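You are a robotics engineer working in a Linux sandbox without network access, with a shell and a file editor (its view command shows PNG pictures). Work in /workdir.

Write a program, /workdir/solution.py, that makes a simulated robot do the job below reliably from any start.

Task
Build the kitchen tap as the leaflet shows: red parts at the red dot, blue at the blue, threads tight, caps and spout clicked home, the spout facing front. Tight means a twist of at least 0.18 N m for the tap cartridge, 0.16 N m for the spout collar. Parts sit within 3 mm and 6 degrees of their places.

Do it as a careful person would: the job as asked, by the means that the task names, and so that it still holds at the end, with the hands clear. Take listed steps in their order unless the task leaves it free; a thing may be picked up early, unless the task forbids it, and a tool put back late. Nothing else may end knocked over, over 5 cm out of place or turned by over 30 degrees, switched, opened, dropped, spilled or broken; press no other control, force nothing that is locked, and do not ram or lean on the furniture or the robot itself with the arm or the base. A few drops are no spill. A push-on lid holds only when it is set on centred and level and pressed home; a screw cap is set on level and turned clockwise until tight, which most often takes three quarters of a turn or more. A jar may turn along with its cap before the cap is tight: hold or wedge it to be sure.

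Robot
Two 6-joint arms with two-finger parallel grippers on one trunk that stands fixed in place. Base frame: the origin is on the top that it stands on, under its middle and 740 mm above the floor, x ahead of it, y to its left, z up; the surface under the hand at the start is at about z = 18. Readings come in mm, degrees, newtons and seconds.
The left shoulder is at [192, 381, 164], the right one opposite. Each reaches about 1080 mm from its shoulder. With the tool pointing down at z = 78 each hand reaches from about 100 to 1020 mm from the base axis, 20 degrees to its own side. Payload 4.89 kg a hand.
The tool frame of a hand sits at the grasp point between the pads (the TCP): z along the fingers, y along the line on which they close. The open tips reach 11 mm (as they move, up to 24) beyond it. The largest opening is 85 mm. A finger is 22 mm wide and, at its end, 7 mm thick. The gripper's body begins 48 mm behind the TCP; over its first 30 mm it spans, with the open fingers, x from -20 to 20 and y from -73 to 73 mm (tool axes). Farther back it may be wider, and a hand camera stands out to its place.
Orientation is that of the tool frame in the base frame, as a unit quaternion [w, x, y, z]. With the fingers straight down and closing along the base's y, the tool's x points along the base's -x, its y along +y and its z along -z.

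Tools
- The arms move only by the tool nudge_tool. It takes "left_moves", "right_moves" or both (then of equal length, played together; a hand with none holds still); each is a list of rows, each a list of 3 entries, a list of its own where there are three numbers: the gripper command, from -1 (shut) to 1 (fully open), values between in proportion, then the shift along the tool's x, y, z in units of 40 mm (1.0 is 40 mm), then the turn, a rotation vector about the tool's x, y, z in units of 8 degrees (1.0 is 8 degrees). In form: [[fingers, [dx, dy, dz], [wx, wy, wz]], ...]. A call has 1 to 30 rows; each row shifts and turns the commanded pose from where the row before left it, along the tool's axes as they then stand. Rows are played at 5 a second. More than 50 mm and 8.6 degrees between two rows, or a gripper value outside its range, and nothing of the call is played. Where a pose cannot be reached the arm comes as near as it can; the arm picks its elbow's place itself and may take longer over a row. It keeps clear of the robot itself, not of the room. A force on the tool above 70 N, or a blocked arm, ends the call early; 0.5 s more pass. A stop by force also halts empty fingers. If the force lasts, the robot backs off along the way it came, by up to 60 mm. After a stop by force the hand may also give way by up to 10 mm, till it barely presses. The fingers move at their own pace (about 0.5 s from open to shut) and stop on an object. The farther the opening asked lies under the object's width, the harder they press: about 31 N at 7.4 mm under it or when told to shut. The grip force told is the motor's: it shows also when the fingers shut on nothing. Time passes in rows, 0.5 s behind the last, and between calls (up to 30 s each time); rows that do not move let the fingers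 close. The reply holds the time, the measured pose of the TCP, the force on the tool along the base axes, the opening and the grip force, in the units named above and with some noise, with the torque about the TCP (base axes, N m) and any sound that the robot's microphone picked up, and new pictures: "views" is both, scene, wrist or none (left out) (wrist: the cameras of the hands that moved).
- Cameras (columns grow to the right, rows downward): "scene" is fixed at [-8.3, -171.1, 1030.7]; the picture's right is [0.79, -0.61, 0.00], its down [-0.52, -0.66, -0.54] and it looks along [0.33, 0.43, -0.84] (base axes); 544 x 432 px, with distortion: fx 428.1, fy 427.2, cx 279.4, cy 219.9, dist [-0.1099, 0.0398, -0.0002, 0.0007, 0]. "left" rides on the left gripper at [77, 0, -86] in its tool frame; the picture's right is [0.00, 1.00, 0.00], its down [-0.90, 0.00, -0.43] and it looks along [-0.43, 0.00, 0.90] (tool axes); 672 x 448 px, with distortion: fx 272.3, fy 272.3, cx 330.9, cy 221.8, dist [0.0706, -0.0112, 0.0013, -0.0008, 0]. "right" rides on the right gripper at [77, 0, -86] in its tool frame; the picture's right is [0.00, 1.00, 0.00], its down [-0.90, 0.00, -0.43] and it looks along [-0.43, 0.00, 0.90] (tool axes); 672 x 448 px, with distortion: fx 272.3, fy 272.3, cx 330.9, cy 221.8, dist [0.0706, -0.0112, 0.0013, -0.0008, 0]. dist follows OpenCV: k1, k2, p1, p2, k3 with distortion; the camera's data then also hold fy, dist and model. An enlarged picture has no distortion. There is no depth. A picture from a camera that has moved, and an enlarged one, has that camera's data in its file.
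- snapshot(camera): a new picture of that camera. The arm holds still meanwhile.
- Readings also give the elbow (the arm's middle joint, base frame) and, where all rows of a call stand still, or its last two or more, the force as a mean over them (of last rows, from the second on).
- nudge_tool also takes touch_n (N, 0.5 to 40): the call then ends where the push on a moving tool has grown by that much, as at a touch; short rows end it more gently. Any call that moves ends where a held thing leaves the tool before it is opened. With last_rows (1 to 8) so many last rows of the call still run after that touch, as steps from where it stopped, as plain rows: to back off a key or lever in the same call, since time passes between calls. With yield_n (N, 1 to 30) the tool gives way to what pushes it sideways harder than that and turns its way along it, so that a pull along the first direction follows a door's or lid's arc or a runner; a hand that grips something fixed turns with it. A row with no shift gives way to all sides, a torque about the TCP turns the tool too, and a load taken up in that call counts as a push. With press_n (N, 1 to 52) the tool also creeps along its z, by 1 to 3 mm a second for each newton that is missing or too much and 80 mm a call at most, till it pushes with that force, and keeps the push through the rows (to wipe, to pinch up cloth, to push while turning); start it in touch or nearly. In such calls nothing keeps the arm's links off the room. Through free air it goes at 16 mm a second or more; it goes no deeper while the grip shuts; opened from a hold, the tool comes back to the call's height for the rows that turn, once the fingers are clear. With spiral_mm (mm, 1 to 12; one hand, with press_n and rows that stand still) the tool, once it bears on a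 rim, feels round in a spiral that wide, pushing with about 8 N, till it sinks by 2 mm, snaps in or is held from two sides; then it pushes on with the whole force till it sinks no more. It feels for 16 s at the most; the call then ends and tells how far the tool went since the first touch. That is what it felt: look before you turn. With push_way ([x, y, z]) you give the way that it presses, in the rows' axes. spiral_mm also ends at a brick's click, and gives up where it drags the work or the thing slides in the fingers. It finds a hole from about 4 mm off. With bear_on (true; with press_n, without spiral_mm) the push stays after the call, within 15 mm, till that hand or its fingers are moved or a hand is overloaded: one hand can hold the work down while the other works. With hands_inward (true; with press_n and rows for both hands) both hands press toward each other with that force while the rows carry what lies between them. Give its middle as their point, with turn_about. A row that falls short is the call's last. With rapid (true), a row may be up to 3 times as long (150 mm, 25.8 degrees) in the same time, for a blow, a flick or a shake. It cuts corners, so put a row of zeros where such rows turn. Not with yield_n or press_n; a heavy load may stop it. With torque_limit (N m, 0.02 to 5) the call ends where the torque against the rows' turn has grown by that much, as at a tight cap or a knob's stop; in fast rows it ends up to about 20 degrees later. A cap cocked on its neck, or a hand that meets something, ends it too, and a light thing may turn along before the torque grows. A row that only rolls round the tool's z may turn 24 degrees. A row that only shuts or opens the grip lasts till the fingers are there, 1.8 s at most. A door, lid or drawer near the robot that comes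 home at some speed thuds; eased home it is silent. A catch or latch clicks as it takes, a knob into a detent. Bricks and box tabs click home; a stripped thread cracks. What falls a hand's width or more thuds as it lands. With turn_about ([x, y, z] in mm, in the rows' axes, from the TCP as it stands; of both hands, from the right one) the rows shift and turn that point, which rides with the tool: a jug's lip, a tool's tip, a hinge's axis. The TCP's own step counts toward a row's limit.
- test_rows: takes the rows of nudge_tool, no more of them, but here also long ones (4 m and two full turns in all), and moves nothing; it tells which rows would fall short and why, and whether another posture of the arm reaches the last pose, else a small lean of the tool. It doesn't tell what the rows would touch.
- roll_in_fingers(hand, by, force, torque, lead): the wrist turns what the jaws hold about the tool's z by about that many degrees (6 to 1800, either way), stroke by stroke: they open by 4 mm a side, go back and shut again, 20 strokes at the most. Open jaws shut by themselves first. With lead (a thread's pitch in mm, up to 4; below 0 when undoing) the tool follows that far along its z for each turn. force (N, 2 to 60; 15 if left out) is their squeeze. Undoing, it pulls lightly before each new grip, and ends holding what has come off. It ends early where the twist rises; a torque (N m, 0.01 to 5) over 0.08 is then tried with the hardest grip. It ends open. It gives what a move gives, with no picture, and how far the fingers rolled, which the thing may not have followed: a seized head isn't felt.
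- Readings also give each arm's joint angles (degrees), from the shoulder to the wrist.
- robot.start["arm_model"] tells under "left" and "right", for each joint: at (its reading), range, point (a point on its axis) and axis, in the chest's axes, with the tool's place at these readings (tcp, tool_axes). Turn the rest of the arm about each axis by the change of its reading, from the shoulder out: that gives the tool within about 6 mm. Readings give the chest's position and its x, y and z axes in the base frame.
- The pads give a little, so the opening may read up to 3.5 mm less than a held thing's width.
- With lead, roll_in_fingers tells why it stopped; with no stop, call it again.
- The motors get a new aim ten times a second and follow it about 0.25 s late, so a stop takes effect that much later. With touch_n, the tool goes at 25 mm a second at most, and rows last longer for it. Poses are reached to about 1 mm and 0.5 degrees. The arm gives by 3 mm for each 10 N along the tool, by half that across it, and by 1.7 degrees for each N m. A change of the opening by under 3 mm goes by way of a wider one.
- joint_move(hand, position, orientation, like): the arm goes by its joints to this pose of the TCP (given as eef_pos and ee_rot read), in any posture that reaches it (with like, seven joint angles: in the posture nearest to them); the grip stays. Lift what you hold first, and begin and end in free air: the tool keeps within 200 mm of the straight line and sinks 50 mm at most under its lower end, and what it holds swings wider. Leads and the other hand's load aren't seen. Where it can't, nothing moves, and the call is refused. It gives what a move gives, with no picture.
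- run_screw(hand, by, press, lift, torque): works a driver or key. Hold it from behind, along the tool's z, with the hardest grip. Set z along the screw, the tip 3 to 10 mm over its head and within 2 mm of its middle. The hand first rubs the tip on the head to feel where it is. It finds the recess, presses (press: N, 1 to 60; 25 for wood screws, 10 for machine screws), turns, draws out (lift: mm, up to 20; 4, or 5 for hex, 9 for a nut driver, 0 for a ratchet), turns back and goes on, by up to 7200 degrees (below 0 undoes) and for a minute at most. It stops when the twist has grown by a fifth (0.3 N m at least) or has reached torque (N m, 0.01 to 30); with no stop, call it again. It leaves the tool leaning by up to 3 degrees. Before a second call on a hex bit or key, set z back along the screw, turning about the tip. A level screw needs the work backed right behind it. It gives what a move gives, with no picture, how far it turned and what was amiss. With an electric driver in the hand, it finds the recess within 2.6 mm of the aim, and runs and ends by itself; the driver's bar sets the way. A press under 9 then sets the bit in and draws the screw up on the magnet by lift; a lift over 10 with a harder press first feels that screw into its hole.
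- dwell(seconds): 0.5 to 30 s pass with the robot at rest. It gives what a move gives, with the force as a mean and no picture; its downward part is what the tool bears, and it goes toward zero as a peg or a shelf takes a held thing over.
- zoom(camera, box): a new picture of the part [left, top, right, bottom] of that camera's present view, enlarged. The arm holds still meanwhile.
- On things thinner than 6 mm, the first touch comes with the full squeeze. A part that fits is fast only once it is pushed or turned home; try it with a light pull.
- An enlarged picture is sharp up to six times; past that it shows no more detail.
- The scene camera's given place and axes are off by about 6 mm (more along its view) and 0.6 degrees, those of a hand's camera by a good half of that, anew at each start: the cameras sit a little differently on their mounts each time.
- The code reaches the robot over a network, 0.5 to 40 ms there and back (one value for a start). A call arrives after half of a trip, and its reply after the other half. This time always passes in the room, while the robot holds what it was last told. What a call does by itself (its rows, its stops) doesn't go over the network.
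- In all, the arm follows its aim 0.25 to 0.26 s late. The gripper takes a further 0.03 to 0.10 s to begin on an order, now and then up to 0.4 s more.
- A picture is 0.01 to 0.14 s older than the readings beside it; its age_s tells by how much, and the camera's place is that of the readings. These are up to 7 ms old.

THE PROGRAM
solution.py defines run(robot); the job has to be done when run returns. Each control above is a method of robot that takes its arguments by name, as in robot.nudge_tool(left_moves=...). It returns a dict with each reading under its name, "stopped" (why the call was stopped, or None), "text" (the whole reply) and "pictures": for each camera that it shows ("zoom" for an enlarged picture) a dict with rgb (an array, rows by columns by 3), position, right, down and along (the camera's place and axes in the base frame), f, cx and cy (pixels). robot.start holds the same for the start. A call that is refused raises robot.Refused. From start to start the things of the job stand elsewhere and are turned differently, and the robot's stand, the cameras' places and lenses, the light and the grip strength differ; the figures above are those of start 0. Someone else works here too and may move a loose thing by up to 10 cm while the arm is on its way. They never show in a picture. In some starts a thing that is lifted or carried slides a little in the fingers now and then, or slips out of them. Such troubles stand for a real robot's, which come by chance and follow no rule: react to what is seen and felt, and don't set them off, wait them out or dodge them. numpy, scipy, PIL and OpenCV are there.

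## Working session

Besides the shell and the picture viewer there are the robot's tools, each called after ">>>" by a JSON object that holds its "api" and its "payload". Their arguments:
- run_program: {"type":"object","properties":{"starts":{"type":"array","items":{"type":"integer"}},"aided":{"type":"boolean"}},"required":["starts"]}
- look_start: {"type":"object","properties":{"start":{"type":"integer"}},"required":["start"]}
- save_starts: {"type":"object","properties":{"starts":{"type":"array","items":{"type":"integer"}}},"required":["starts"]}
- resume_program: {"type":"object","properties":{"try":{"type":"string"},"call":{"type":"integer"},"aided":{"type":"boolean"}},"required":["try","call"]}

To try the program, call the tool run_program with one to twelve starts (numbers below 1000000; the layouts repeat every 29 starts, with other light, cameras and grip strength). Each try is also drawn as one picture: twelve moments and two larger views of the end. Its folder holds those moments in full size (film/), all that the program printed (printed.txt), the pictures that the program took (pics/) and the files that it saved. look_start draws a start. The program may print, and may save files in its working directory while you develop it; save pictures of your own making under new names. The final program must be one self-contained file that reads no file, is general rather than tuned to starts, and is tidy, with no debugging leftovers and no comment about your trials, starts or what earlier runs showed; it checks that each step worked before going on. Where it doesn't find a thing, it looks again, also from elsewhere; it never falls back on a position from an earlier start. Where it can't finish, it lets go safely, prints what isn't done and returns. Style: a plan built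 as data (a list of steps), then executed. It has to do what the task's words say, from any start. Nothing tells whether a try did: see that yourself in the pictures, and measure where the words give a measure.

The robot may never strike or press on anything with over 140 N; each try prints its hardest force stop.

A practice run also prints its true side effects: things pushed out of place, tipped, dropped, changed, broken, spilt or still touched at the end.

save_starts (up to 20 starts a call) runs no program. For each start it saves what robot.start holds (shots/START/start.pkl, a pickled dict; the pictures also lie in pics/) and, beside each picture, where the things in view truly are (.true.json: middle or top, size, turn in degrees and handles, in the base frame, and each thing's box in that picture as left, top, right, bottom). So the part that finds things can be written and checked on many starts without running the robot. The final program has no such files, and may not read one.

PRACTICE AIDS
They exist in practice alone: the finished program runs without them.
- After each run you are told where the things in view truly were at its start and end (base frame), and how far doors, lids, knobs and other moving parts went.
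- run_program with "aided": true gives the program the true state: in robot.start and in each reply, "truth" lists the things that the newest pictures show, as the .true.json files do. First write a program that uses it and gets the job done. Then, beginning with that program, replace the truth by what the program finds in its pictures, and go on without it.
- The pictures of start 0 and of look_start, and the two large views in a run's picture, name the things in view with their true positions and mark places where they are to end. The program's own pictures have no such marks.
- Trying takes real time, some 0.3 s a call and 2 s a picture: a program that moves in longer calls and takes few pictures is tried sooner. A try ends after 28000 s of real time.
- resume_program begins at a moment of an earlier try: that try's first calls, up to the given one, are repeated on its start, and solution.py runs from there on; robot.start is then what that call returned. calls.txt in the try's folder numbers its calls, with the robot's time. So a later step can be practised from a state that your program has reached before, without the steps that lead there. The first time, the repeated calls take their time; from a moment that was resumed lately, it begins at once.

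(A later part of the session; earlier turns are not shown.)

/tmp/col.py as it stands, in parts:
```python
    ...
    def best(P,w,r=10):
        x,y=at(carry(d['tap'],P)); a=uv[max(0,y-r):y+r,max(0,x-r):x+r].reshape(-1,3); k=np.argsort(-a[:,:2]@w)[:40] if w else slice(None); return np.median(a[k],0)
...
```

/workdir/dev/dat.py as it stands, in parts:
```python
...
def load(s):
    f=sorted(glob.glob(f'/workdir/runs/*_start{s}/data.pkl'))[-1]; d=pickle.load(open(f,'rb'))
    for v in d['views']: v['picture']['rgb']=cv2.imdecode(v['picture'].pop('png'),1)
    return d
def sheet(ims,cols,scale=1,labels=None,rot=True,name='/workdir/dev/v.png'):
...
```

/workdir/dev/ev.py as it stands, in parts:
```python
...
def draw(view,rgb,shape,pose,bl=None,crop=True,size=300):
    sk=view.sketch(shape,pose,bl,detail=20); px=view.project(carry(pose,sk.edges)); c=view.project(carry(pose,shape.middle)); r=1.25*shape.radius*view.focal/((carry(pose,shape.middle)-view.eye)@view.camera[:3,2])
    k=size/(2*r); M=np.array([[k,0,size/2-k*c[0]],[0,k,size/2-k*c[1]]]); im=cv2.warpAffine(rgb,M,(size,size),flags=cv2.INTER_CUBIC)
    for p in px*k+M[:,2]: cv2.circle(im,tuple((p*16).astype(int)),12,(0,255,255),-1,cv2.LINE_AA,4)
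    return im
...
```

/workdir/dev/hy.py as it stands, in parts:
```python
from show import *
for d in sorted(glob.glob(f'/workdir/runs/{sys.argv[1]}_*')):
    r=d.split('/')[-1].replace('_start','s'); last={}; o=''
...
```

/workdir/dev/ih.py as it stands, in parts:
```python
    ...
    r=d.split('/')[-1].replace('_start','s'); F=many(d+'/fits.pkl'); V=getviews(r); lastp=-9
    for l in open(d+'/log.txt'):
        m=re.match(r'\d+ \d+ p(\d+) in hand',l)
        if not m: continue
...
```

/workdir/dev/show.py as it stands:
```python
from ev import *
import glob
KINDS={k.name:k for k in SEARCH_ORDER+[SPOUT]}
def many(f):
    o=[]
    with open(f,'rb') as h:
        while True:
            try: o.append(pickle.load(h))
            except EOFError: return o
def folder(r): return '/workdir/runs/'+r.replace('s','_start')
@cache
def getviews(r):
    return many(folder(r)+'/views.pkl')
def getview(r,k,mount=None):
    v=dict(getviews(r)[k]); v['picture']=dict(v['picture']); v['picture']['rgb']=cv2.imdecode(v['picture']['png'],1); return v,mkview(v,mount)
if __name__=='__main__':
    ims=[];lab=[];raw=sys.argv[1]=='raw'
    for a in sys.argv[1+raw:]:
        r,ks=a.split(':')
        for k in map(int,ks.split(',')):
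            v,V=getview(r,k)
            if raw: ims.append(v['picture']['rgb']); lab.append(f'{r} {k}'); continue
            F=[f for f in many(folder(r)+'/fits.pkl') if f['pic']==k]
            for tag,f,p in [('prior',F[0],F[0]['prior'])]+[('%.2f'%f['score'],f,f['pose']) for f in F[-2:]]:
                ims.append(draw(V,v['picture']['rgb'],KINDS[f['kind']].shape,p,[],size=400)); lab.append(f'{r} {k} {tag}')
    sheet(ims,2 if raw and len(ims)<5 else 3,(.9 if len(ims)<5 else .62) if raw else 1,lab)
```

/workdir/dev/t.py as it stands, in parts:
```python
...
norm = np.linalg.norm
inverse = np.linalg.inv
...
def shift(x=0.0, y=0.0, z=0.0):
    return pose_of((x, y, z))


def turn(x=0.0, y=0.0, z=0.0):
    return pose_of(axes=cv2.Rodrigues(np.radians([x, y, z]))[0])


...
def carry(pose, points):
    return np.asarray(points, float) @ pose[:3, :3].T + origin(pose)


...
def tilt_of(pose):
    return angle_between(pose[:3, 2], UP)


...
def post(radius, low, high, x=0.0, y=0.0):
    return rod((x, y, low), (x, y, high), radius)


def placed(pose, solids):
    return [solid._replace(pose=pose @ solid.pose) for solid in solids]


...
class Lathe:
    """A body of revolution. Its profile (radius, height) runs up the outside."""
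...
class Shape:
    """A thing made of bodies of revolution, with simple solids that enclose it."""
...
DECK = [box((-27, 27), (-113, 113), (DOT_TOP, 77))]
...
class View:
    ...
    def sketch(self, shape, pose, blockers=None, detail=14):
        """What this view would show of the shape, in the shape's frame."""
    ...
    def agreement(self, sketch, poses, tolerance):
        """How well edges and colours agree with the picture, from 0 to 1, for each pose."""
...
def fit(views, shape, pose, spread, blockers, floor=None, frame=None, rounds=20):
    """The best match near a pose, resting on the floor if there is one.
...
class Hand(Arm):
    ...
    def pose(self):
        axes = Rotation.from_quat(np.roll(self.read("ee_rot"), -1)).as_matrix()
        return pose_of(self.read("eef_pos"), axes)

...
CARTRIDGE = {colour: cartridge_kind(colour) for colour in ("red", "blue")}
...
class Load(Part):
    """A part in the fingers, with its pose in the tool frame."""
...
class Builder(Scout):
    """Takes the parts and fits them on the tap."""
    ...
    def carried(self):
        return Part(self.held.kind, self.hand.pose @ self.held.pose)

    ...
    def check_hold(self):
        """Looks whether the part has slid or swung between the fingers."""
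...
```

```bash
        tools = [shift(z=max(0, target.ledge - carry(tool, tips)[:, 2].min())) @ tool
                 for tool in (seat @ inverse(held) for seat in target.seats)]
        best = Placing(np.inf, None)
        for strain, tool in sorted(zip(map(self.strain, tools), tools), key=lambda pair: pair[0]):
            if strain + 1 < best.cost:
                way = [(shift(z=up) @ tool, round(width + RELEASE_PLAY))
                       for up in np.linspace(3, target.rise + HOVER, 4)]
                best = cheapest(best, Placing(strain + self.crowding(way), tool))
        return best

    def taking(self, tool, band, opening):
        """The cost of coming in to this pose of the tool, closing on the band and lifting."""
        tool = shift(z=band.graze) @ tool
        lift = [(shift(z=up) @ tool, band.width) for up in (0, 30, 60)]
        approach = [(tool @ shift(z=-back), opening) for back in (0, 12, 25, 50, HOVER)]
        return self.crowding(lift[:1] + approach + lift[1:]) + 6 * band.graze

    def grasp(self, part, bands, target):
        """The best way to take the part by one of the bands so that it can go on the target."""
        leans = {side * lean for lean in (*range(0, 180, 10), round(tilt_of(part.pose)))
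                 for side in (-1, 1)}
        options = [(hold, part.pose @ turn(z=yaw) @ hold.tool)
                   for band in bands for hold in holds(band, leans) for yaw in band.yaws]
        options.sort(key=lambda option: option[0].cost + lean_cost(option[1]))
        itself, placings, best = Obstacles(part.solids), {}, Grasp(np.inf, None, None, None)
        for (hold, tool), (play, tightness) in product(options, [(13, 0), (7, 5)]):
            band, opening = hold.band, hold.band.width + play
            budget = best.cost - hold.cost - placings.get(id(hold), 0)
            if tool[2, 2] > -0.4 or lean_cost(tool) >= budget:
                continue
            cost = self.strain(tool) + tightness
            if cost < budget:
                cost += self.taking(tool, band, opening)
            if cost < budget and itself.gap(carry_balls(tool, hand_balls(opening))) > 0.3:
                if id(hold) not in placings:
                    placings[id(hold)] = self.placing(target, inverse(hold.tool), band.width).cost
                cost += hold.cost + placings[id(hold)]
                best = cheapest(best, Grasp(cost, band, tool, opening))
        return best
E
cat > p5_task.py <<'E'


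# ---------------------------------------------------------------------------------------------
# Getting about and finding things
# ---------------------------------------------------------------------------------------------

PARKING = shift(300, -680, 420) @ DOWN
LOOKOUTS = [(380, 320), (420, 0), (380, 640), (620, 320), (420, -250)]

# Viewpoints are given by distance, pitch and yaw.
OVERVIEW = (480, 10, 0)
CALIBRATION_VIEWS = [(240, 0, 0), (260, 30, 75), (250, 45, 35), (250, 45, -35), (260, 30, -75)]
SURVEY_VIEWS = [(545, 12, 0), (500, 20, 55), (500, 20, -55)]

LIKELY, CLEAR = 0.36, 0.66  # how well a part has to match from afar, and a landmark
SLACK, SLACK_ANGLE = 2.3, 3.5  # how far a fitted part may seem to be from its place


class Scout:
    """Moves the working hand about and keeps track of where things are."""

    def __init__(self, robot, wanted):
        self.hand, self.idle_hand = Hand("left", robot), Hand("right", robot)
        self.wanted = wanted  # (kind, port) for each part of the tap
        self.station = None
        self.held = None  # the part in the fingers, with its pose in the tool frame
        self.upset = set()  # the kinds of which a part may have toppled

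    def way_to(self, goal, onward=(), least_room=0.1):
        """A clear way to the goal from which the onward poses are in reach, or None."""
        hand, load = self.hand, [hand_balls(round(self.hand.width))]
        load.append(as_balls(self.held.hull) if self.held else hand_balls(round(hand.opening)))
        obstacles = Obstacles(self.station.solids() if self.station else BENCH + CAMERA_POLE)
        ways = hand.routes(hand.aim, goal, np.vstack(load), obstacles, least_room)
        return next((way for way in islice(ways, 0, 5, 2) if hand.reaches([*way, *onward])), None)

    def go_to_look(self, stands):
        """Goes, with open fingers, to the first of these poses that there is a way to."""
        self.hand.opening = FULL_OPENING
        for stand in stands:
            way = self.way_to(stand, least_room=ROOM / 2)
            if way:
                return self.hand.follow(way)
        raise Trouble("the camera cannot be brought to see the place")

    def face(self, target, distance, pitch, yaw):
        """Points the camera at the target, from this side or from the nearest that is open."""
        detours = product((1, 1.25), (0, -12, 12, -24), (0, 30, -30, 60, -60, 100, -100))
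        self.go_to_look(self.hand.aimed_at(target, farther * distance, pitch + tip, yaw + swivel)
                        for farther, tip, swivel in detours)

    def look_round(self, part, margin):
        """Two slanting views of a part, from sides that are open and take little travel."""
        hand, views = self.hand, []
        blockers = Obstacles(self.station.solids(without=part))
        stands = [hand.aimed_at(part.middle, 190 + part.kind.shape.radius, pitch, yaw)
                  for pitch in (45, 30) for yaw in range(0, 360, 20)]

        def bearing(stand):
            return hand.eye_at(stand) - part.middle

        def cost(stand):
            hidden = blockers.hide(part.hull[::3], hand.eye_at(stand)).mean()
            return hand.travel(stand) + 500 * hidden - 8 * angle_between(bearing(stand), UP)

        for _ in range(2):
            self.go_to_look(sorted(stands, key=cost))
            views.append(hand.look(part.surroundings(margin)))
            note("  from", heading(bearing(hand.aim)), angle_between(bearing(hand.aim), UP), hand.joints)
            stands = [s for s in stands if angle_between(bearing(s), bearing(hand.aim)) > 50]
        return views

    def park_idle_hand(self):
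        hand = self.idle_hand
        raised = shift(z=max(0, PARKING[2, 3] - hand.aim[2, 3])) @ hand.aim
        hand.follow(straight(hand.aim, raised) + hand.swing(raised, PARKING)[::-3][::-1])

    def find_tap(self):
        for x, y in LOOKOUTS:
            self.face((x, y, BOARD_TOP), 580, 10, 0)
            view = self.hand.look(list(product((x - 230, x + 140), (y - 380, y + 380), [DOT_TOP])))
            matches = ranked(spot_tap(view))
            if matches:
                self.station = Station(matches[0].pose)
                return
        raise Trouble("the tap's body is not in sight")

    def look_at_holder(self):
        """Looks whether the spout stands in its holder, and how it is turned."""
        station = self.station
        above = carry(station.tap, SPOUT_HOLDER + 100 * UP)
        self.face(above, 420, 15, -30)
        view = self.hand.look(above + 140 * np.vstack([np.eye(3), -np.eye(3)]))
        guesses = [Match(view.likeness(SPOUT.shape, pose[None])[0], pose)
                   for pose in map(station.in_holder, range(0, 360, 6))]
        match = ranked(fit([view], SPOUT.shape, guess.pose, (4, 4, 1, 0.5, 0.5, 4), station.solids())
                       for guess in ranked(guesses)[:3])[0]
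        note("spout", match.score, heading(match.pose[:3, 0]))
        if match.score > LIKELY:
            station.loose.append(Part(SPOUT, station.in_holder(heading(match.pose[:3, 0]))))

    def calibrate(self):
        """Finds out exactly how the camera sits on the hand and where the tap is."""
        hand, station = self.hand, self.station
        first_guess, sightings = (hand.mount, station.tap), []
        marked = [*product((-65, -15), (-112, 112), [DOT_TOP]), (25, 0, THREAD_TOP)]
        for viewpoint in [OVERVIEW, *CALIBRATION_VIEWS]:
            self.face(carry(station.tap, (-30, 0, DOT_TOP)), *viewpoint)
            view = hand.look(carry(station.tap, marked))
            for shape, place in LANDMARKS:
                pose, blockers = station.tap @ shift(*place), placed(station.tap, DECK + SIDE_PORTS)
                match = fit([view], shape, pose, (3, 3, 5, 0, 0, 0), blockers,
                            frame=along(origin(pose), view.eye), rounds=16)
                if match.score > CLEAR:
                    seen = carry(inverse(view.camera), origin(match.pose))
                    sightings.append((view.tool, place, seen[:2] / seen[2]))
            if sightings:
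                hand.mount, station.tap, misses = solve_mount(sightings, *first_guess)
        if len(sightings) < 9 or np.median(misses) > 0.4:
            raise Trouble("the camera could not be calibrated on the tap")
        note("calibrated", len(sightings), np.median(misses), misses.max(), origin(station.tap), heading(station.tap[:3, 0]))

    def survey(self, viewpoint):
        """Looks over the work station for the parts that are not on the tap, and gives the views."""
        station, views = self.station, []
        missing = Counter(kind for kind, port in self.wanted if (kind, port) not in station.built)
        if missing[SPOUT] and not station.loose_of(SPOUT):
            self.look_at_holder()
        for side in (-1, 1):
            self.face(carry(station.tap, (30, side * 190, BOARD_TOP)), *viewpoint)
            for xs in ((-120, 170), (-360, -70)):
                corners = list(product(xs, (-40 * side, 420 * side), [BOARD_TOP]))
                views.append(self.hand.look(carry(station.tap, corners)))
        station.forget(*SEARCH_ORDER)
        for kind in filter(missing.get, SEARCH_ORDER):
            count = missing[kind]
            for match in search(views, kind.shape, kind.rests, USUAL_FLOORS, station, count + 3):
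                part = Part(kind, match.pose)
                if (len(station.loose_of(kind)) < count and match.score > LIKELY
                        and all(norm(part.middle - other.middle) > 14 for other in station.loose)):
                    station.loose.append(part)
                    note("  seen", kind.name, match.score, part.middle, tilt_of(part.pose))
        return views

    def measure(self, part, views):
        """Corrects the pose of a loose part, and tells whether the views really show it."""
        kind, station = part.kind, self.station
        blockers, holder = station.solids(without=part), carry(station.tap, SPOUT_HOLDER)
        if kind is SPOUT and norm(origin(part.pose) - holder) < 8:
            match = fit(views, kind.shape, part.pose, (2, 2, 1, 0.5, 0.5, 3), blockers)
            pose = station.in_holder(heading(origin(match.pose @ on_arch(150)) - holder))
        else:
            floor = next((floor for floor in FLOORS if abs(floor - part.bottom) < 2), None)
            spread = kind.shape.spread * [1, 1, 0.6 if floor is None else 0.12, 1, 1, 0.6]
            match = fit(views, kind.shape, part.pose, spread, blockers, floor)
            pose = resting(kind, match.pose, floor)
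        note("measure", kind.name, match.score, carry(match.pose, kind.shape.middle), tilt_of(match.pose), match.floor)
        if match.score > kind.sure:
            part.pose = pose
        return match.score > kind.sure

    def study(self, part):
        """Close views that show the part, whose pose is corrected; none if it is not there."""
        kind, shape = part.kind, part.kind.shape
        self.face(part.middle, 210 + shape.radius, 0, 0)
        views = [self.hand.look(part.surroundings(15))]
        if kind not in self.upset and self.measure(part, views):
            return views
        views += self.look_round(part, 25)
        turns = tilted(range(0, 181, 18), 18, rolls=(0, 30, 60) if kind is HANDLE else (0,))
        guesses = [part.pose, *(shape.centred(part.middle, axes) for axes in turns)]
        match = fit_any(views, shape, guesses, (4, 4, 5), self.station.solids(without=part))
        note("study", kind.name, match.score, carry(match.pose, shape.middle), tilt_of(match.pose))
        part.pose = match.pose
        return views if self.measure(part, views) else []

    def candidates(self, kind, near):
        """Loose parts that may be of this kind: those known, then those that surveys turn up."""
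        station = self.station
        for viewpoint in [None, *SURVEY_VIEWS]:
            views = self.survey(viewpoint) if viewpoint else []
            yield from sorted(station.loose_of(kind), key=lambda part: norm(part.middle - near))
            matches = search(views, kind.shape, kind.rests + kind.odd_rests, FLOORS, station, 16)
            for match in matches[:6]:
                station.loose.append(Part(kind, match.pose))
                note("  suspect", kind.name, match.score, station.loose[-1].middle, tilt_of(match.pose))
                yield station.loose[-1]

    def find(self, kind, near):
        """A loose part of this kind, and the close views that show it."""
        searched = []
        for part in self.candidates(kind, near):
            if all(norm(part.middle - place) > 10 for place in searched):
                searched.append(part.middle)
                views = self.study(part)
                if views:
                    return part, views
            self.station.loose.remove(part)
        raise Trouble(f"no {kind.name} is to be seen")

    def examine(self, kind, port):
        """The part of this kind on the port, or None. It counts as built if it sits straight."""
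        station, shape = self.station, kind.shape
        home = station.on_port(port, kind.home) @ turn(z=kind.yaws[0])
        station.loose = [part for part in station.loose_of(kind)
                         if norm((part.middle - origin(home))[:2]) > 30 or part.bottom < DOT_TOP
                         ] + [part for part in station.loose if part.kind is not kind]
        expected = station.built.setdefault((kind, port), Part(kind, home))
        views = self.look_round(expected, 10 + (kind.entry - kind.home) / 2)
        del station.built[kind, port]
        guesses = [home @ shift(z=rise) @ turn(z=yaw) for yaw in range(0, shape.period or 1, 15)
                   for rise in np.arange(0, kind.entry - kind.home + 4, 8)]
        match = fit_any(views, shape, guesses, (1.5, 1.5, 3), station.solids())
        part, change = Part(kind, match.pose), inverse(home) @ match.pose
        note("examine", kind.name, match.score, origin(change), turn_vector(change))
        if match.score < kind.sure:
            return None
        off = max(norm(origin(change)[:2]), part.pose[2, 3] - kind.seat)
        if off < SLACK and tilt_of(change) < SLACK_ANGLE:
            station.built[kind, port] = part
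        else:
            station.loose.append(part)
        return part


# ---------------------------------------------------------------------------------------------
# Building
# ---------------------------------------------------------------------------------------------

LIGHT_PUSH = 3.0
CLEAR_HEIGHT = 260.0  # above it the open fingers are not round any small part


@dataclass(eq=False)
class Load(Part):
    """A part in the fingers, with its pose in the tool frame."""
    target: Target


class Builder(Scout):
    """Takes the parts and fits them on the tap."""

    def __init__(self, robot, wanted):
        super().__init__(robot, wanted)
        self.barred = []  # poses of the tool that were out of reach or did not work

    def start_afresh(self):
        self.barred, self.hand.clicked = [], False

    def planner(self, without=None):
        return Planner(self.hand, self.station.solids(without), self.barred)

    def carried(self):
        return Part(self.held.kind, self.hand.pose @ self.held.pose)

    def go_before(self, tool, stand):
        """Goes to the stand, if there is a way there and on to the pose of the tool."""
        way = self.way_to(stand, onward=[tool])
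        if way:
            self.hand.follow(way)
        else:
            note("barred")
            self.barred.append(tool)
        return bool(way)

    def come_in(self, tool, way_in):
        """Feels its way in to the pose of the tool, from the given side."""
        self.barred.append(tool)
        self.hand.settle(shift(*(10 - HOVER) * way_in) @ tool)
        self.hand.slide(shift(*-4 * way_in) @ tool, touch=8)
        self.barred.pop()

    def grip(self, tool, band):
        hand = self.hand
        hand.settle(tool)
        hand.set_opening(band.width - band.squeeze)
        note("closed", hand.width, band.width, origin(inverse(hand.pose) @ tool), hand.read("ft_force"), hand.read("grip_force"))
        if not hand.gripping or abs(hand.width - band.width) > 3:
            self.barred.append(tool)
            raise Trouble("the fingers did not close on it")

    def plan_taking(self, part, target):
        """A grasp and its target: the given one, else a spot where the part can be taken better."""
        kind, planner = part.kind, self.planner(without=part)
        fitting = [band for band in kind.bands if band.tips is not None]
        grasp = planner.grasp(part, fitting, target)
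        if grasp.band:
            return grasp, target
        for aside in self.station.asides(part):
            if planner.grasp(Part(kind, aside.seats[0]), fitting, target).band:
                grasp = planner.grasp(part, kind.bands, aside)
                if grasp.band:
                    return grasp, aside
        raise Trouble("there is no way to take it")

    def take(self, kind, target):
        """Picks up a part of this kind for the target."""
        hand, looked = self.hand, False
        part, views = self.find(kind, origin(target.seats[0]))
        for _ in range(12):
            grasp, goal = self.plan_taking(part, target)
            hand.opening, hover = grasp.opening, grasp.tool @ shift(z=-HOVER)
            note("grasp", grasp.cost, grasp.band.width, grasp.opening, 180 - tilt_of(grasp.tool), 180 - tilt_of(inverse(part.pose) @ grasp.tool), goal is target)
            if looked and alike(hand.aim, hover, 12) and hand.reaches([grasp.tool]):
                break
            if self.go_before(grasp.tool, hover):
                looked = True
                if not self.measure(part, [*views, hand.look(part.surroundings(15))]):
                    raise Trouble("it is no longer where it was")
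        else:
            raise Trouble("it is out of reach")
        if abs(hand.width - grasp.opening) > 2:
            hand.set_opening(grasp.opening)
        self.come_in(grasp.tool, grasp.tool[:3, 2])
        self.grip(grasp.tool, grasp.band)
        off = origin(inverse(hand.pose) @ grasp.tool) * [1, 0, 1]
        hand.slide(shift(z=PLUG_LENGTH + 12 if kind is SPOUT else 18) @ hand.aim, touch=20)
        self.held = Load(kind, shift(*off) @ inverse(grasp.tool) @ part.pose, goal)
        self.station.loose.remove(part)

    def check_hold(self):
        """Looks whether the part has slid or swung between the fingers."""
        hand, part = self.hand, self.carried()
        shape, views = part.kind.shape, [hand.look(part.surroundings(15))]
        sight = (part.middle - views[0].eye) @ hand.pose[:3, :3]
        pads = hand.pose @ shift(z=tip_reach(hand.width) - 6) @ turn(y=heading(sight[[2, 0]]))
        sway = 30 / shape.radius
        match = loose = fit(views, shape, part.pose, (0.8, 0.3, 0.1, sway / 3, sway + 0.5, 0.5), [],
                            frame=pads)
        note("in hand", part.kind.name, match.score, carry(inverse(hand.pose) @ match.pose, shape.middle) - self.held.middle, turn_vector(inverse(hand.pose) @ match.pose @ inverse(self.held.pose)))
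        for far in (4, 10, 4, 2):
            spread = (far, 0.3, far, sway / 3, far * sway, 0.5)
            loose = ranked([loose, fit(views, shape, loose.pose, spread, [], frame=pads)])[0]
        slid = carry(inverse(pads) @ loose.pose @ inverse(part.pose), origin(pads))
        note("  loose", loose.score, slid, turn_vector(inverse(hand.pose) @ loose.pose @ inverse(self.held.pose)))
        if loose.score > match.score + 0.1 or abs(slid[0]) > 2.5:
            match = loose
        if not hand.gripping or match.score < LIKELY:
            raise Trouble("it is not to be seen between the fingers")
        self.held.pose = inverse(hand.pose) @ match.pose

    def plan_putting(self):
        """The pose of the tool for putting the held part down: aside, if not on its target."""
        held, planner = self.held, self.planner()
        for held.target in chain([held.target], self.station.asides(self.carried())):
            tool = planner.placing(held.target, held.pose, self.hand.width).tool
            if tool is not None:
                return tool
        raise Trouble("there is no way to put it down")

    def bring_over(self):
        """Carries the held part to just above its target, and gives the pose to go down to."""
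        hand, looked = self.hand, False
        for _ in range(12):
            tool = self.plan_putting()
            entry = shift(z=self.held.target.rise + 3) @ tool
            if looked and alike(hand.aim, shift(z=17) @ entry, 3):
                hand.settle(entry)
                return tool
            if self.go_before(tool, shift(z=17) @ entry):
                looked = True
                self.check_hold()
        raise Trouble("it cannot be brought to its place")

    def put_down(self):
        """Pushes the held part on its target, feeling round for the way in if need be."""
        hand, tool = self.hand, self.bring_over()
        kind, port = self.held.kind, self.held.target.port
        force = kind.push if port else LIGHT_PUSH

        def excess():
            return hand.pose[2, 3] - tool[2, 3]

        note("over", origin(self.carried().pose) - origin(self.held.target.seats[0]), 180 - tilt_of(hand.pose))
        hand.clicked = False
        hand.press(force, excess())
        note("pressed", excess(), hand.clicked, hand.read("ft_force"))
        if port and excess() > SLACK and not hand.clicked:
            hand.creep(-UP, force, spiral_mm=3)
            hand.press(force, excess())
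            note("spiral", excess(), hand.clicked, hand.read("ft_force"))
        if excess() > 2 * SLACK and not hand.clicked:
            raise Trouble(f"it stopped {excess():.0f} mm short of its seat")
        if port:
            self.station.built[kind, port] = self.carried()
        else:
            self.station.loose.append(Part(kind, self.carried().pose))
            self.upset.add(kind)
        self.held = None

    def let_go(self):
        if self.hand.gripping:
            self.hand.set_opening(self.hand.width + RELEASE_PLAY)

    def back_off(self):
        """Lifts the hand. It lets go of what it does not carry, and gives up a load that sticks."""
        hand, load = self.hand, self.held
        hand.aim, self.held = hand.pose, None
        if load:
            hand.slide(shift(z=HOVER) @ hand.aim, touch=20)
            self.held = load
        else:
            self.let_go()
            hand.follow(straight(hand.aim, shift(z=HOVER) @ hand.aim, stride=10))

    def regrip(self, kind, port):
        """Takes hold of a part on the tap from straight above."""
        hand, part, band = self.hand, self.station.built[kind, port], kind.bands[0]
        seat = self.station.on_port(port, np.clip(part.pose[2, 3], kind.home, kind.seat))
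        seat = pose_of(origin(seat), turn(z=heading(part.pose[:3, 0])))
        target = Target([seat @ turn(z=yaw) for yaw in band.yaws])
        held = inverse(shift(band.x, 0, band.tips + tip_reach(band.width)) @ DOWN)
        tool = self.planner(without=part).placing(target, held, band.width).tool
        self.let_go()
        if tool is None or not alike(hand.pose, tool, 4):
            self.back_off()
            hand.opening = band.width + 13
            if tool is None or not self.go_before(tool, shift(z=HOVER) @ tool):
                raise Trouble("it is out of reach")
            self.come_in(tool, -UP)
        self.grip(tool, band)

    def set_on(self, kind, port):
        """Fetches a part and pushes it on its port, by way of the board if it has to."""
        for _ in range(4):
            if (kind, port) in self.station.built:
                return
            if not self.held:
                self.take(kind, self.station.target(kind, port))
            self.put_down()
            if (kind, port) not in self.station.built:
                self.back_off()
        raise Trouble("it cannot be taken in a way that fits")

    def tighten(self, kind, port):
        hand, part = self.hand, self.station.built[kind, port]
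        self.regrip(kind, port)
        hand.press(kind.push)
        for _ in range(4):
            before = hand.pose[2, 3]
            tight = hand.roll(*kind.thread)
            part.pose = shift(z=hand.pose[2, 3] - before) @ part.pose
            note("rolled", tight, part.pose[2, 3], hand.reading.get("fingers rolled"), hand.reading["stopped"])
            if tight:
                return
        raise Trouble("it does not become tight")

    def click_home(self, kind, port):
        """Presses harder if no click was heard yet; if there still is none, tries a light pull."""
        hand = self.hand
        if not hand.clicked:
            self.regrip(kind, port)
            hand.press(2 * kind.push)
            note("pressed harder", hand.clicked)
        if not hand.clicked and hand.creep(UP, LIGHT_PUSH, rows=4) > SLACK:
            raise Trouble("it does not click home")

    def inspect(self, kind, port):
        """Steps back, looks whether the part is home, and turns it if it points the wrong way."""
        hand, station = self.hand, self.station
        for _ in range(3):
            if hand.opening < FULL_OPENING:
                self.back_off()
            part, home = self.examine(kind, port), station.on_port(port, kind.home)
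            if (kind, port) not in station.built or abs(part.pose[2, 3] - kind.home) > SLACK:
                raise Trouble("it does not sit right")
            yaw = heading((inverse(home) @ part.pose)[:3, 0])
            part.pose = home @ turn(z=yaw)
            twist = wrapped(kind.yaws[0] - yaw, kind.shape.period) if kind.shape.period else 0
            if abs(twist) < SLACK_ANGLE:
                return
            self.regrip(kind, port)
            hand.slide(home @ turn(z=twist) @ inverse(home) @ hand.aim, touch=15)
            part.pose = home @ turn(z=yaw + twist)
        raise Trouble("it cannot be turned the right way")

    def withdraw(self):
        self.face(carry(self.station.tap, (0, 0, PORT_TOP)), *OVERVIEW)

    def recover(self, kind=None, port=None):
        """Brings the hand into the open after a failure, and looks how things stand now."""
        hand = self.hand
        hand.act("dwell", seconds=1)
        hand.aim = hand.pose
        if not hand.gripping:
            self.held = None
        if hand.pose[2, 3] < CLEAR_HEIGHT or (hand.gripping and not self.held):
            self.back_off()
        if kind and not self.held:
            self.upset.add(kind)
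            if not self.examine(kind, port):
                self.station.forget(kind)

    def give_up(self):
        """Lays aside what the hand holds, and lifts the hand."""
        with suppress(Trouble):
            self.recover()
            if self.held:
                self.held.target = Target([])
                self.put_down()
        with suppress(Trouble):
            if self.held:
                self.hand.press(LIGHT_PUSH, self.carried().bottom)
            self.held = None
            self.back_off()


def note(*words):
    pass


# ---------------------------------------------------------------------------------------------
# The plan
# ---------------------------------------------------------------------------------------------

Step = namedtuple("Step", "title actions arguments", defaults=((),))


def fitting(kind, port, *fastening):
    actions = [Builder.set_on, *fastening, Builder.inspect]
    return Step(f"fit the {kind.name} at the {port} port", actions, (kind, port))


SIDES = ("red", "blue")
PLAN = [
    Step("park the idle hand", [Builder.park_idle_hand]),
    Step("find the tap's body", [Builder.find_tap, Builder.look_at_holder, Builder.calibrate]),
    *[fitting(WASHER, side) for side in SIDES],
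    *[fitting(CARTRIDGE[side], side, Builder.tighten) for side in SIDES],
    *[fitting(SHROUD, side) for side in SIDES],
    *[fitting(HANDLE, side) for side in SIDES],
    *[fitting(CAP[side], side, Builder.click_home) for side in SIDES],
    fitting(COLLAR, "middle", Builder.tighten),
    fitting(SPOUT, "middle", Builder.click_home),
    *[Step(f"check the {side} handle", [Builder.inspect], (HANDLE, side)) for side in SIDES],
    Step("take the hand away", [Builder.withdraw]),
]
ATTEMPTS = 6


def carry_out(builder, step):
    """Tries the step until it works, and tells whether it did."""
    builder.start_afresh()
    for attempt in range(ATTEMPTS):
        try:
            note("==", step.title)
            if attempt:
                builder.recover(*step.arguments)
            for action in step.actions:
                action(builder, *step.arguments)
            return True
        except Trouble as trouble:
            print(f"Attempt {attempt + 1} to {step.title}: {trouble}")
            note("TROUBLE", trouble)
    return False


def run(robot):
    builder = Builder(robot, {step.arguments for step in PLAN if step.arguments})
    for number, step in enumerate(PLAN):
        if not carry_out(builder, step):
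            builder.give_up()
            print("Not done:", "; ".join(step.title for step in PLAN[number:]))
            return
    print("The tap is built.")
E
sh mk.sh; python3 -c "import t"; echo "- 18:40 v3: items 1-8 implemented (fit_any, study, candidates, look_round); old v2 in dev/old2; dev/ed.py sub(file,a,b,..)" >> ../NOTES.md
```

```text
(no output)
```

```bash
cd /workdir/dev; cat > ih2.py <<'E'
from show import *
import re,collections,t as T
out=collections.defaultdict(list)
class H: pass
for d in sorted(glob.glob(f'/workdir/runs/{sys.argv[1]}_*'))[int(sys.argv[2])::2]:
    r=d.split('/')[-1].replace('_start','s'); F=many(d+'/fits.pkl'); V=getviews(r); lastp=-9
    for l in open(d+'/log.txt'):
        m=re.match(r'\d+ \d+ p(\d+) in hand',l)
        if not m: continue
        k=int(m[1]); again=k==lastp+1; lastp=k
        if again: continue
        f=[x for x in F if x['pic']==k]; kind=KINDS[f[0]['kind']]; v,view=getview(r,k); nm=kind.name.split()[-1]
        mid=kind.shape.middle if nm!='spout' else np.array([59.5,0,83.])
        c=carry(f[0]['prior'],mid); TT=[t for t in v['truth'] if t['name'].endswith(nm)]
        if not TT: continue
        t=min(TT,key=lambda t:norm(c-t['centre'])); R=v['tool'][:3,:3]
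        e=lambda p:(carry(p,mid)-t['centre'])@R
        beta=180-tilt_of(inverse(v['tool'])@f[0]['prior']); res=[]
        for pert in (np.eye(4),shift(z=-5),shift(x=4),shift(z=18)@turn(y=8)@shift(z=-18)):
            B=Builder.__new__(Builder); B.hand=h=H(); h.pose=v['tool']; h.width=v['w']; h.gripping=True; h.look=lambda p:view; N=[]; T.note=lambda *a:N.append(a)
            B.held=Load(kind,pert@inverse(v['tool'])@f[0]['prior'],None)
            try: B.check_hold()
            except Trouble: print('TROUBLE',r,k)
            res.append(np.r_[e(B.carried().pose),tilt_of(B.carried().pose),N[0][2],N[1][1],N[1][2]])
        out[nm+('L' if beta>50 else '')].append(res)
    getviews.cache_clear()
pickle.dump(out,open(f'ih{sys.argv[2]}.pkl','wb'))
E
cat > ih3.py <<'E'
import pickle,numpy as np
np.set_printoptions(precision=2,suppress=True,linewidth=200)
A,B=(pickle.load(open(f'ih{k}.pkl','rb')) for k in (0,1))
for k in sorted({*A,*B}):
    v=np.array(A[k]+B[k]); print(k,len(v),'gain max',(v[:,0,5]-v[:,0,4]).max().round(2),'slid x',v[:,0,6].min().round(1),v[:,0,6].max().round(1))
    for j,n in enumerate(['none','z','x','rot']): print('   ',n,v[:,j,:4].mean(0).round(1),'max',abs(v[:,j,:4]).max(0).round(1),v[:,j,4:6].mean(0))
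E
export OMP_NUM_THREADS=1; time (python3 ih2.py 017 0 & python3 ih2.py 017 1; wait); python3 ih3.py
```

```text
cap 22 gain max 0.01 slid x -0.7 0.4
    none [ 0.1 -0.1 -0.   1.5] max [1.1 0.9 0.8 6. ] [0.93 0.93]
    z [ 0.2 -0.1 -0.2  1.8] max [2.5 0.9 3.9 9.7] [0.86 0.93]
    x [ 0.4 -0.1 -0.5  3. ] max [ 8.3  0.9 11.7 29.5] [0.87 0.93]
    rot [ 0.1 -0.1 -0.   1.8] max [1.2 0.9 0.8 6.6] [0.93 0.93]
cartridge 18 gain max 0.09 slid x -0.1 1.0
    none [-0.1 -0.   0.1  0.9] max [0.7 1.1 1.1 1.9] [0.73 0.78]
    z [-1.9 -0.1  2.6  1.2] max [3.1 0.9 4.3 1.8] [0.62 0.78]
    x [-2.1 -0.1  3.   1.3] max [ 5.8  0.8 10.2  2.2] [0.67 0.78]
    rot [-1.9 -0.1  2.8  1.4] max [3.1 0.8 4.2 4.7] [0.61 0.78]
cartridgeL 9 gain max 0.09 slid x -0.1 0.9
    none [ 0.8 -0.2 -0.   9.9] max [ 1.3  0.6  1.  76.8] [0.69 0.74]
    z [-1.1 -0.2  2.1  9.6] max [ 2.8  0.6  2.7 75.9] [0.54 0.75]
    x [-1.1 -0.2  2.   9.6] max [ 2.8  0.6  2.9 76.1] [0.61 0.75]
    rot [-0.5 -0.2  1.3 10.7] max [ 1.8  0.9  2.6 75.7] [0.64 0.75]
collar 10 gain max 0.01 slid x -0.4 0.3
    none [-0.1 -0.1 -0.   0.4] max [0.6 0.5 0.5 0.8] [0.89 0.89]
    z [-0.1 -0.1 -0.   0.5] max [0.8 0.5 0.5 1. ] [0.76 0.89]
    x [-0.1 -0.1 -0.1  0.5] max [0.8 0.5 0.6 0.8] [0.82 0.89]
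    rot [-0.1 -0.1  0.   0.4] max [0.7 0.5 0.4 0.7] [0.89 0.89]
handle 22 gain max 0.03 slid x -0.3 2.2
    none [-0.3 -0.1  0.2  0.7] max [1.5 0.6 1.6 3.9] [0.88 0.89]
    z [-0.6 -0.1  0.6  0.9] max [1.4 0.5 1.2 5.1] [0.71 0.89]
    x [-0.5 -0.1  0.4  0.8] max [1.2 0.5 1.5 5.4] [0.81 0.89]
    rot [-0.4 -0.1  0.4  0.9] max [1.5 0.5 1.8 4.6] [0.84 0.89]
shroud 22 gain max 0.02 slid x -0.9 0.7
    none [-0.3 -0.1  0.2  0.6] max [0.8 0.8 0.8 1.2] [0.84 0.85]
    z [ 0.  -0.1 -0.4  1.3] max [1.7 0.7 4.1 2.9] [0.74 0.85]
    x [ 0.  -0.1 -0.4  1.2] max [1.  0.8 2.3 2.6] [0.81 0.85]
    rot [-0.3 -0.1  0.2  0.7] max [0.9 0.8 2.2 2.6] [0.8  0.85]
spout 10 gain max 0.05 slid x -1.9 5.1
    none [ 0.8 -0.3  0.5  0.6] max [1.9 0.8 4.8 1.5] [0.7  0.72]
    z [ 0.8 -0.3 -2.1  0.8] max [1.7 0.9 6.7 2.5] [0.69 0.73]
    x [ 1.7 -0.3 -0.3  1. ] max [3.8 0.7 4.2 1.7] [0.64 0.72]
    rot [ 0.5 -0.4 -1.7  2.1] max [ 3.4  0.8 16.5  6. ] [0.48 0.72]
washer 24 gain max 0.02 slid x -0.7 0.6
    none [-0.  -0.2  0.1  0.6] max [0.7 0.7 0.8 1.8] [0.91 0.91]
    z [-0.  -0.2  0.2  0.9] max [1.6 0.8 3.1 3. ] [0.85 0.91]
    x [-0.1 -0.2  0.3  1. ] max [1.9 0.8 1.6 5.3] [0.88 0.91]
    rot [-0.  -0.2  0.2  0.7] max [0.7 0.7 0.9 3.9] [0.91 0.91]
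real	2m24.085s
user	4m24.390s
sys	0m0.816s
```

```bash
cd /workdir/dev; wc -l p?_*.py | tail -1; grep "in hand.*cartridge" ../runs/017_start{3,6,1}/log.txt | cut -c1-70; OMP_NUM_THREADS=1 python3 - <<'E'
from show import *
ims=[];lab=[]
for r,k in (('017s3',27),('017s3',32),('017s3',29)):
    v,V=getview(r,k); F=[f for f in many(folder(r)+'/fits.pkl') if f['pic']==k]
    f=F[0]; ims.append(draw(V,v['picture']['rgb'],KINDS[f['kind']].shape,f['prior'],[],size=620)); lab.append(f"{r} {k}")
sheet(ims,3,1,lab)
E
```

```text
 1853 total
../runs/017_start3/log.txt:120 212 p27 in hand red cartridge 0.77 [0.1
../runs/017_start3/log.txt:160 378 p32 in hand blue cartridge 0.74 [0.
../runs/017_start6/log.txt:118 199 p27 in hand red cartridge 0.70 [0.4
../runs/017_start6/log.txt:155 350 p32 in hand blue cartridge 0.71 [0.
../runs/017_start1/log.txt:106 175 p24 in hand red cartridge 0.69 [0.4
../runs/017_start1/log.txt:146 337 p29 in hand blue cartridge 0.69 [0.
```

View /workdir/dev/v.png

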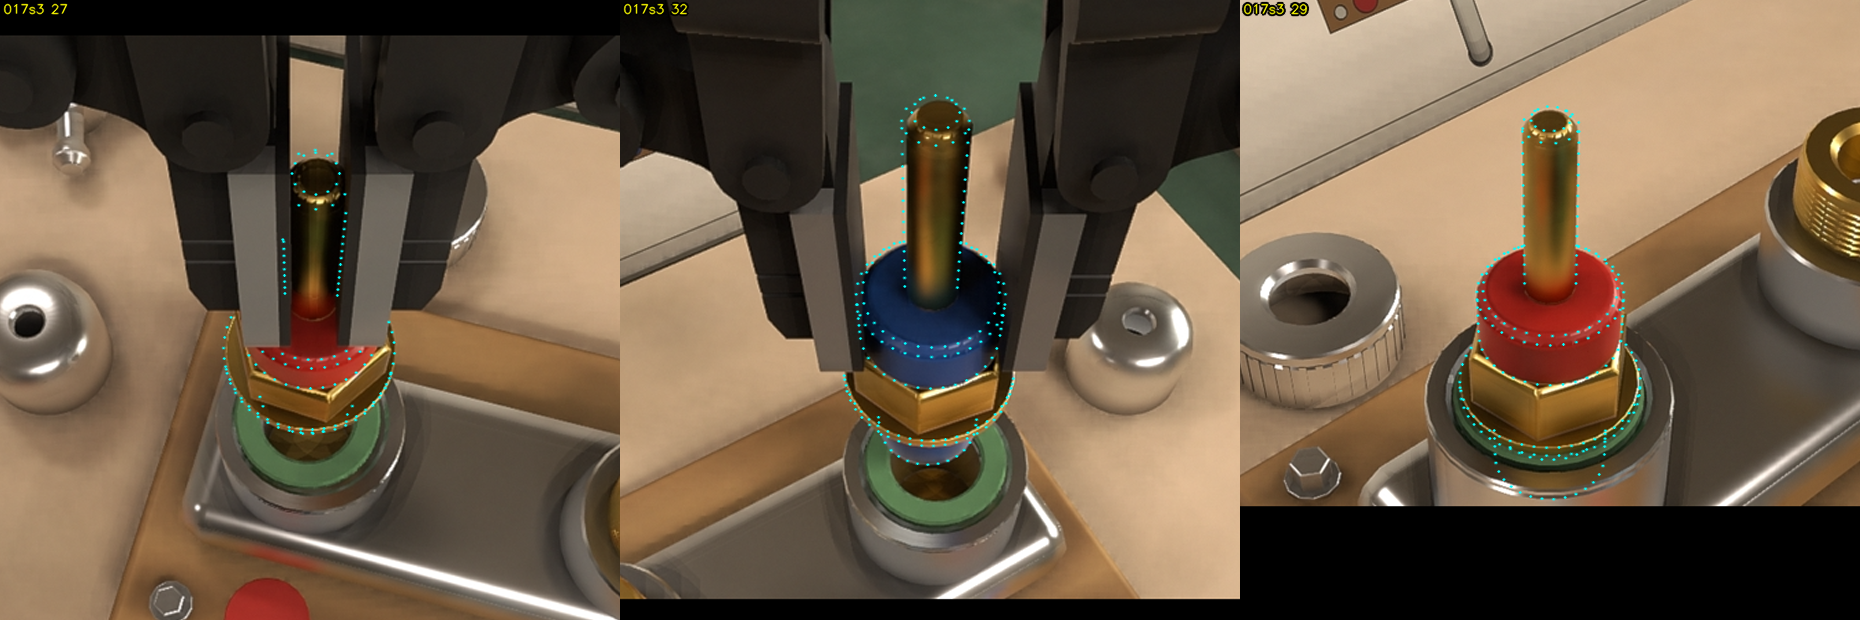

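```bash
cd /workdir/dev; cat > mo.py <<'E'
from show import *
import re
def cart(colour,p):
    rb,rf,rc,zc,rs,zs,ch,cs=p
    lathes = [Lathe([(0, 0), (rb-1.6, 0), (rb, 1.6), (rb, 12.3), (0, 12.3)], colour),
              Lathe([(9.7, 12.3), (9.7, 20)], "brass"),
              Lathe([(9.7, 20), (rf, 20), (rf, 22), (12.4, 22)], "brass"),
              Lathe([(12.4, 22), (12.4, 33)], "brass", outline=False),
              Lathe([(0, 33), (rc, 33), (rc, zc-ch), (rc-ch, zc), (rs, zc)], colour),
              Lathe([(rs, zc), (rs, zs-cs), (rs-cs, zs), (0, zs)], "brass")]
    return Shape(lathes, CARTRIDGE[colour].shape.solids)
D=[]
for r in ('017s3','017s1','017s22','017s26'):
    F=many(folder(r)+'/fits.pkl'); best={}
    for f in F:
        if 'cartridge' in f['kind'] and f['nviews']==2 and f['score']>max(.66,best.get(f['pic'],{'score':0})['score']): best[f['pic']]=f
    off=200 if r=='017s1' else 0
    for k,f in best.items(): D.append(([getview(r,k-1)[1],getview(r,k)[1]],f['kind'].split()[0],f['pose'],placed(shift(348,240+off),[post(21,77,101.6,0,85),post(21,77,101.6,0,-85)]+DECK)))
    getviews.cache_clear()
print(len(D))
p=np.array([9.6,15,11.5,43,4,76,1,1.2])
def sc(p):
    S={c:cart(c,p) for c in('red','blue')}
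    return np.mean([sum(v.agreement(v.sketch(S[c],pose,bl,detail=25),pose[None],.2)[0,0] for v in V)/2 for V,c,pose,bl in D])
for it in range(3):
    for j in range(len(p)):
        c=[p+np.eye(len(p))[j]*d for d in(-.4,-.2,0,.2,.4)]; s=[sc(q) for q in c]; p=c[int(np.argmax(s))]
    S={c:cart(c,p) for c in('red','blue')}; M=[fit(V,S[c],pose,(.6,.6,.6,1,1,1),bl) for V,c,pose,bl in D]
    D=[(V,c,m.pose,bl) for (V,c,_,bl),m in zip(D,M)]
    print(p,max(s),np.array([m.score for m in M]),np.array([m.pose[2,3] for m in M]),flush=True)
E
OMP_NUM_THREADS=1 timeout 560 python3 mo.py
```

```text
17
[ 9.6 14.8 11.3 43.   4.  76.   1.4  1.6] 0.6230664239531513 [0.84 0.86 0.86 0.86 0.82 0.85 0.82 0.83 0.83 0.84 0.82 0.85 0.85 0.87 0.8  0.82 0.86] [-0.45 82.24 -0.66 82.46 18.04 82.38  0.47 82.45 18.28 82.39 -0.17 82.13  0.   82.19  9.32 44.54 82.39]
[ 9.6 14.8 11.5 43.   4.  76.   1.6  1.6] 0.6520180858562923 [0.85 0.86 0.87 0.86 0.83 0.85 0.84 0.84 0.82 0.84 0.83 0.85 0.85 0.87 0.8  0.82 0.86] [-0.93 82.22 -0.7  82.45 18.07 82.38  0.29 82.63 18.31 82.58 -0.52 82.02 -0.32 82.25  9.23 44.5  82.21]
[ 9.6 14.8 11.5 43.   4.  76.   1.6  1.6] 0.6541627053550054 [0.85 0.86 0.87 0.86 0.83 0.85 0.84 0.84 0.82 0.84 0.83 0.85 0.86 0.87 0.8  0.82 0.86] [-1.19 82.22 -0.69 82.36 17.93 82.35  0.28 82.63 18.21 82.56 -0.55 81.96 -0.74 82.24  9.24 44.49 82.2 ]
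```

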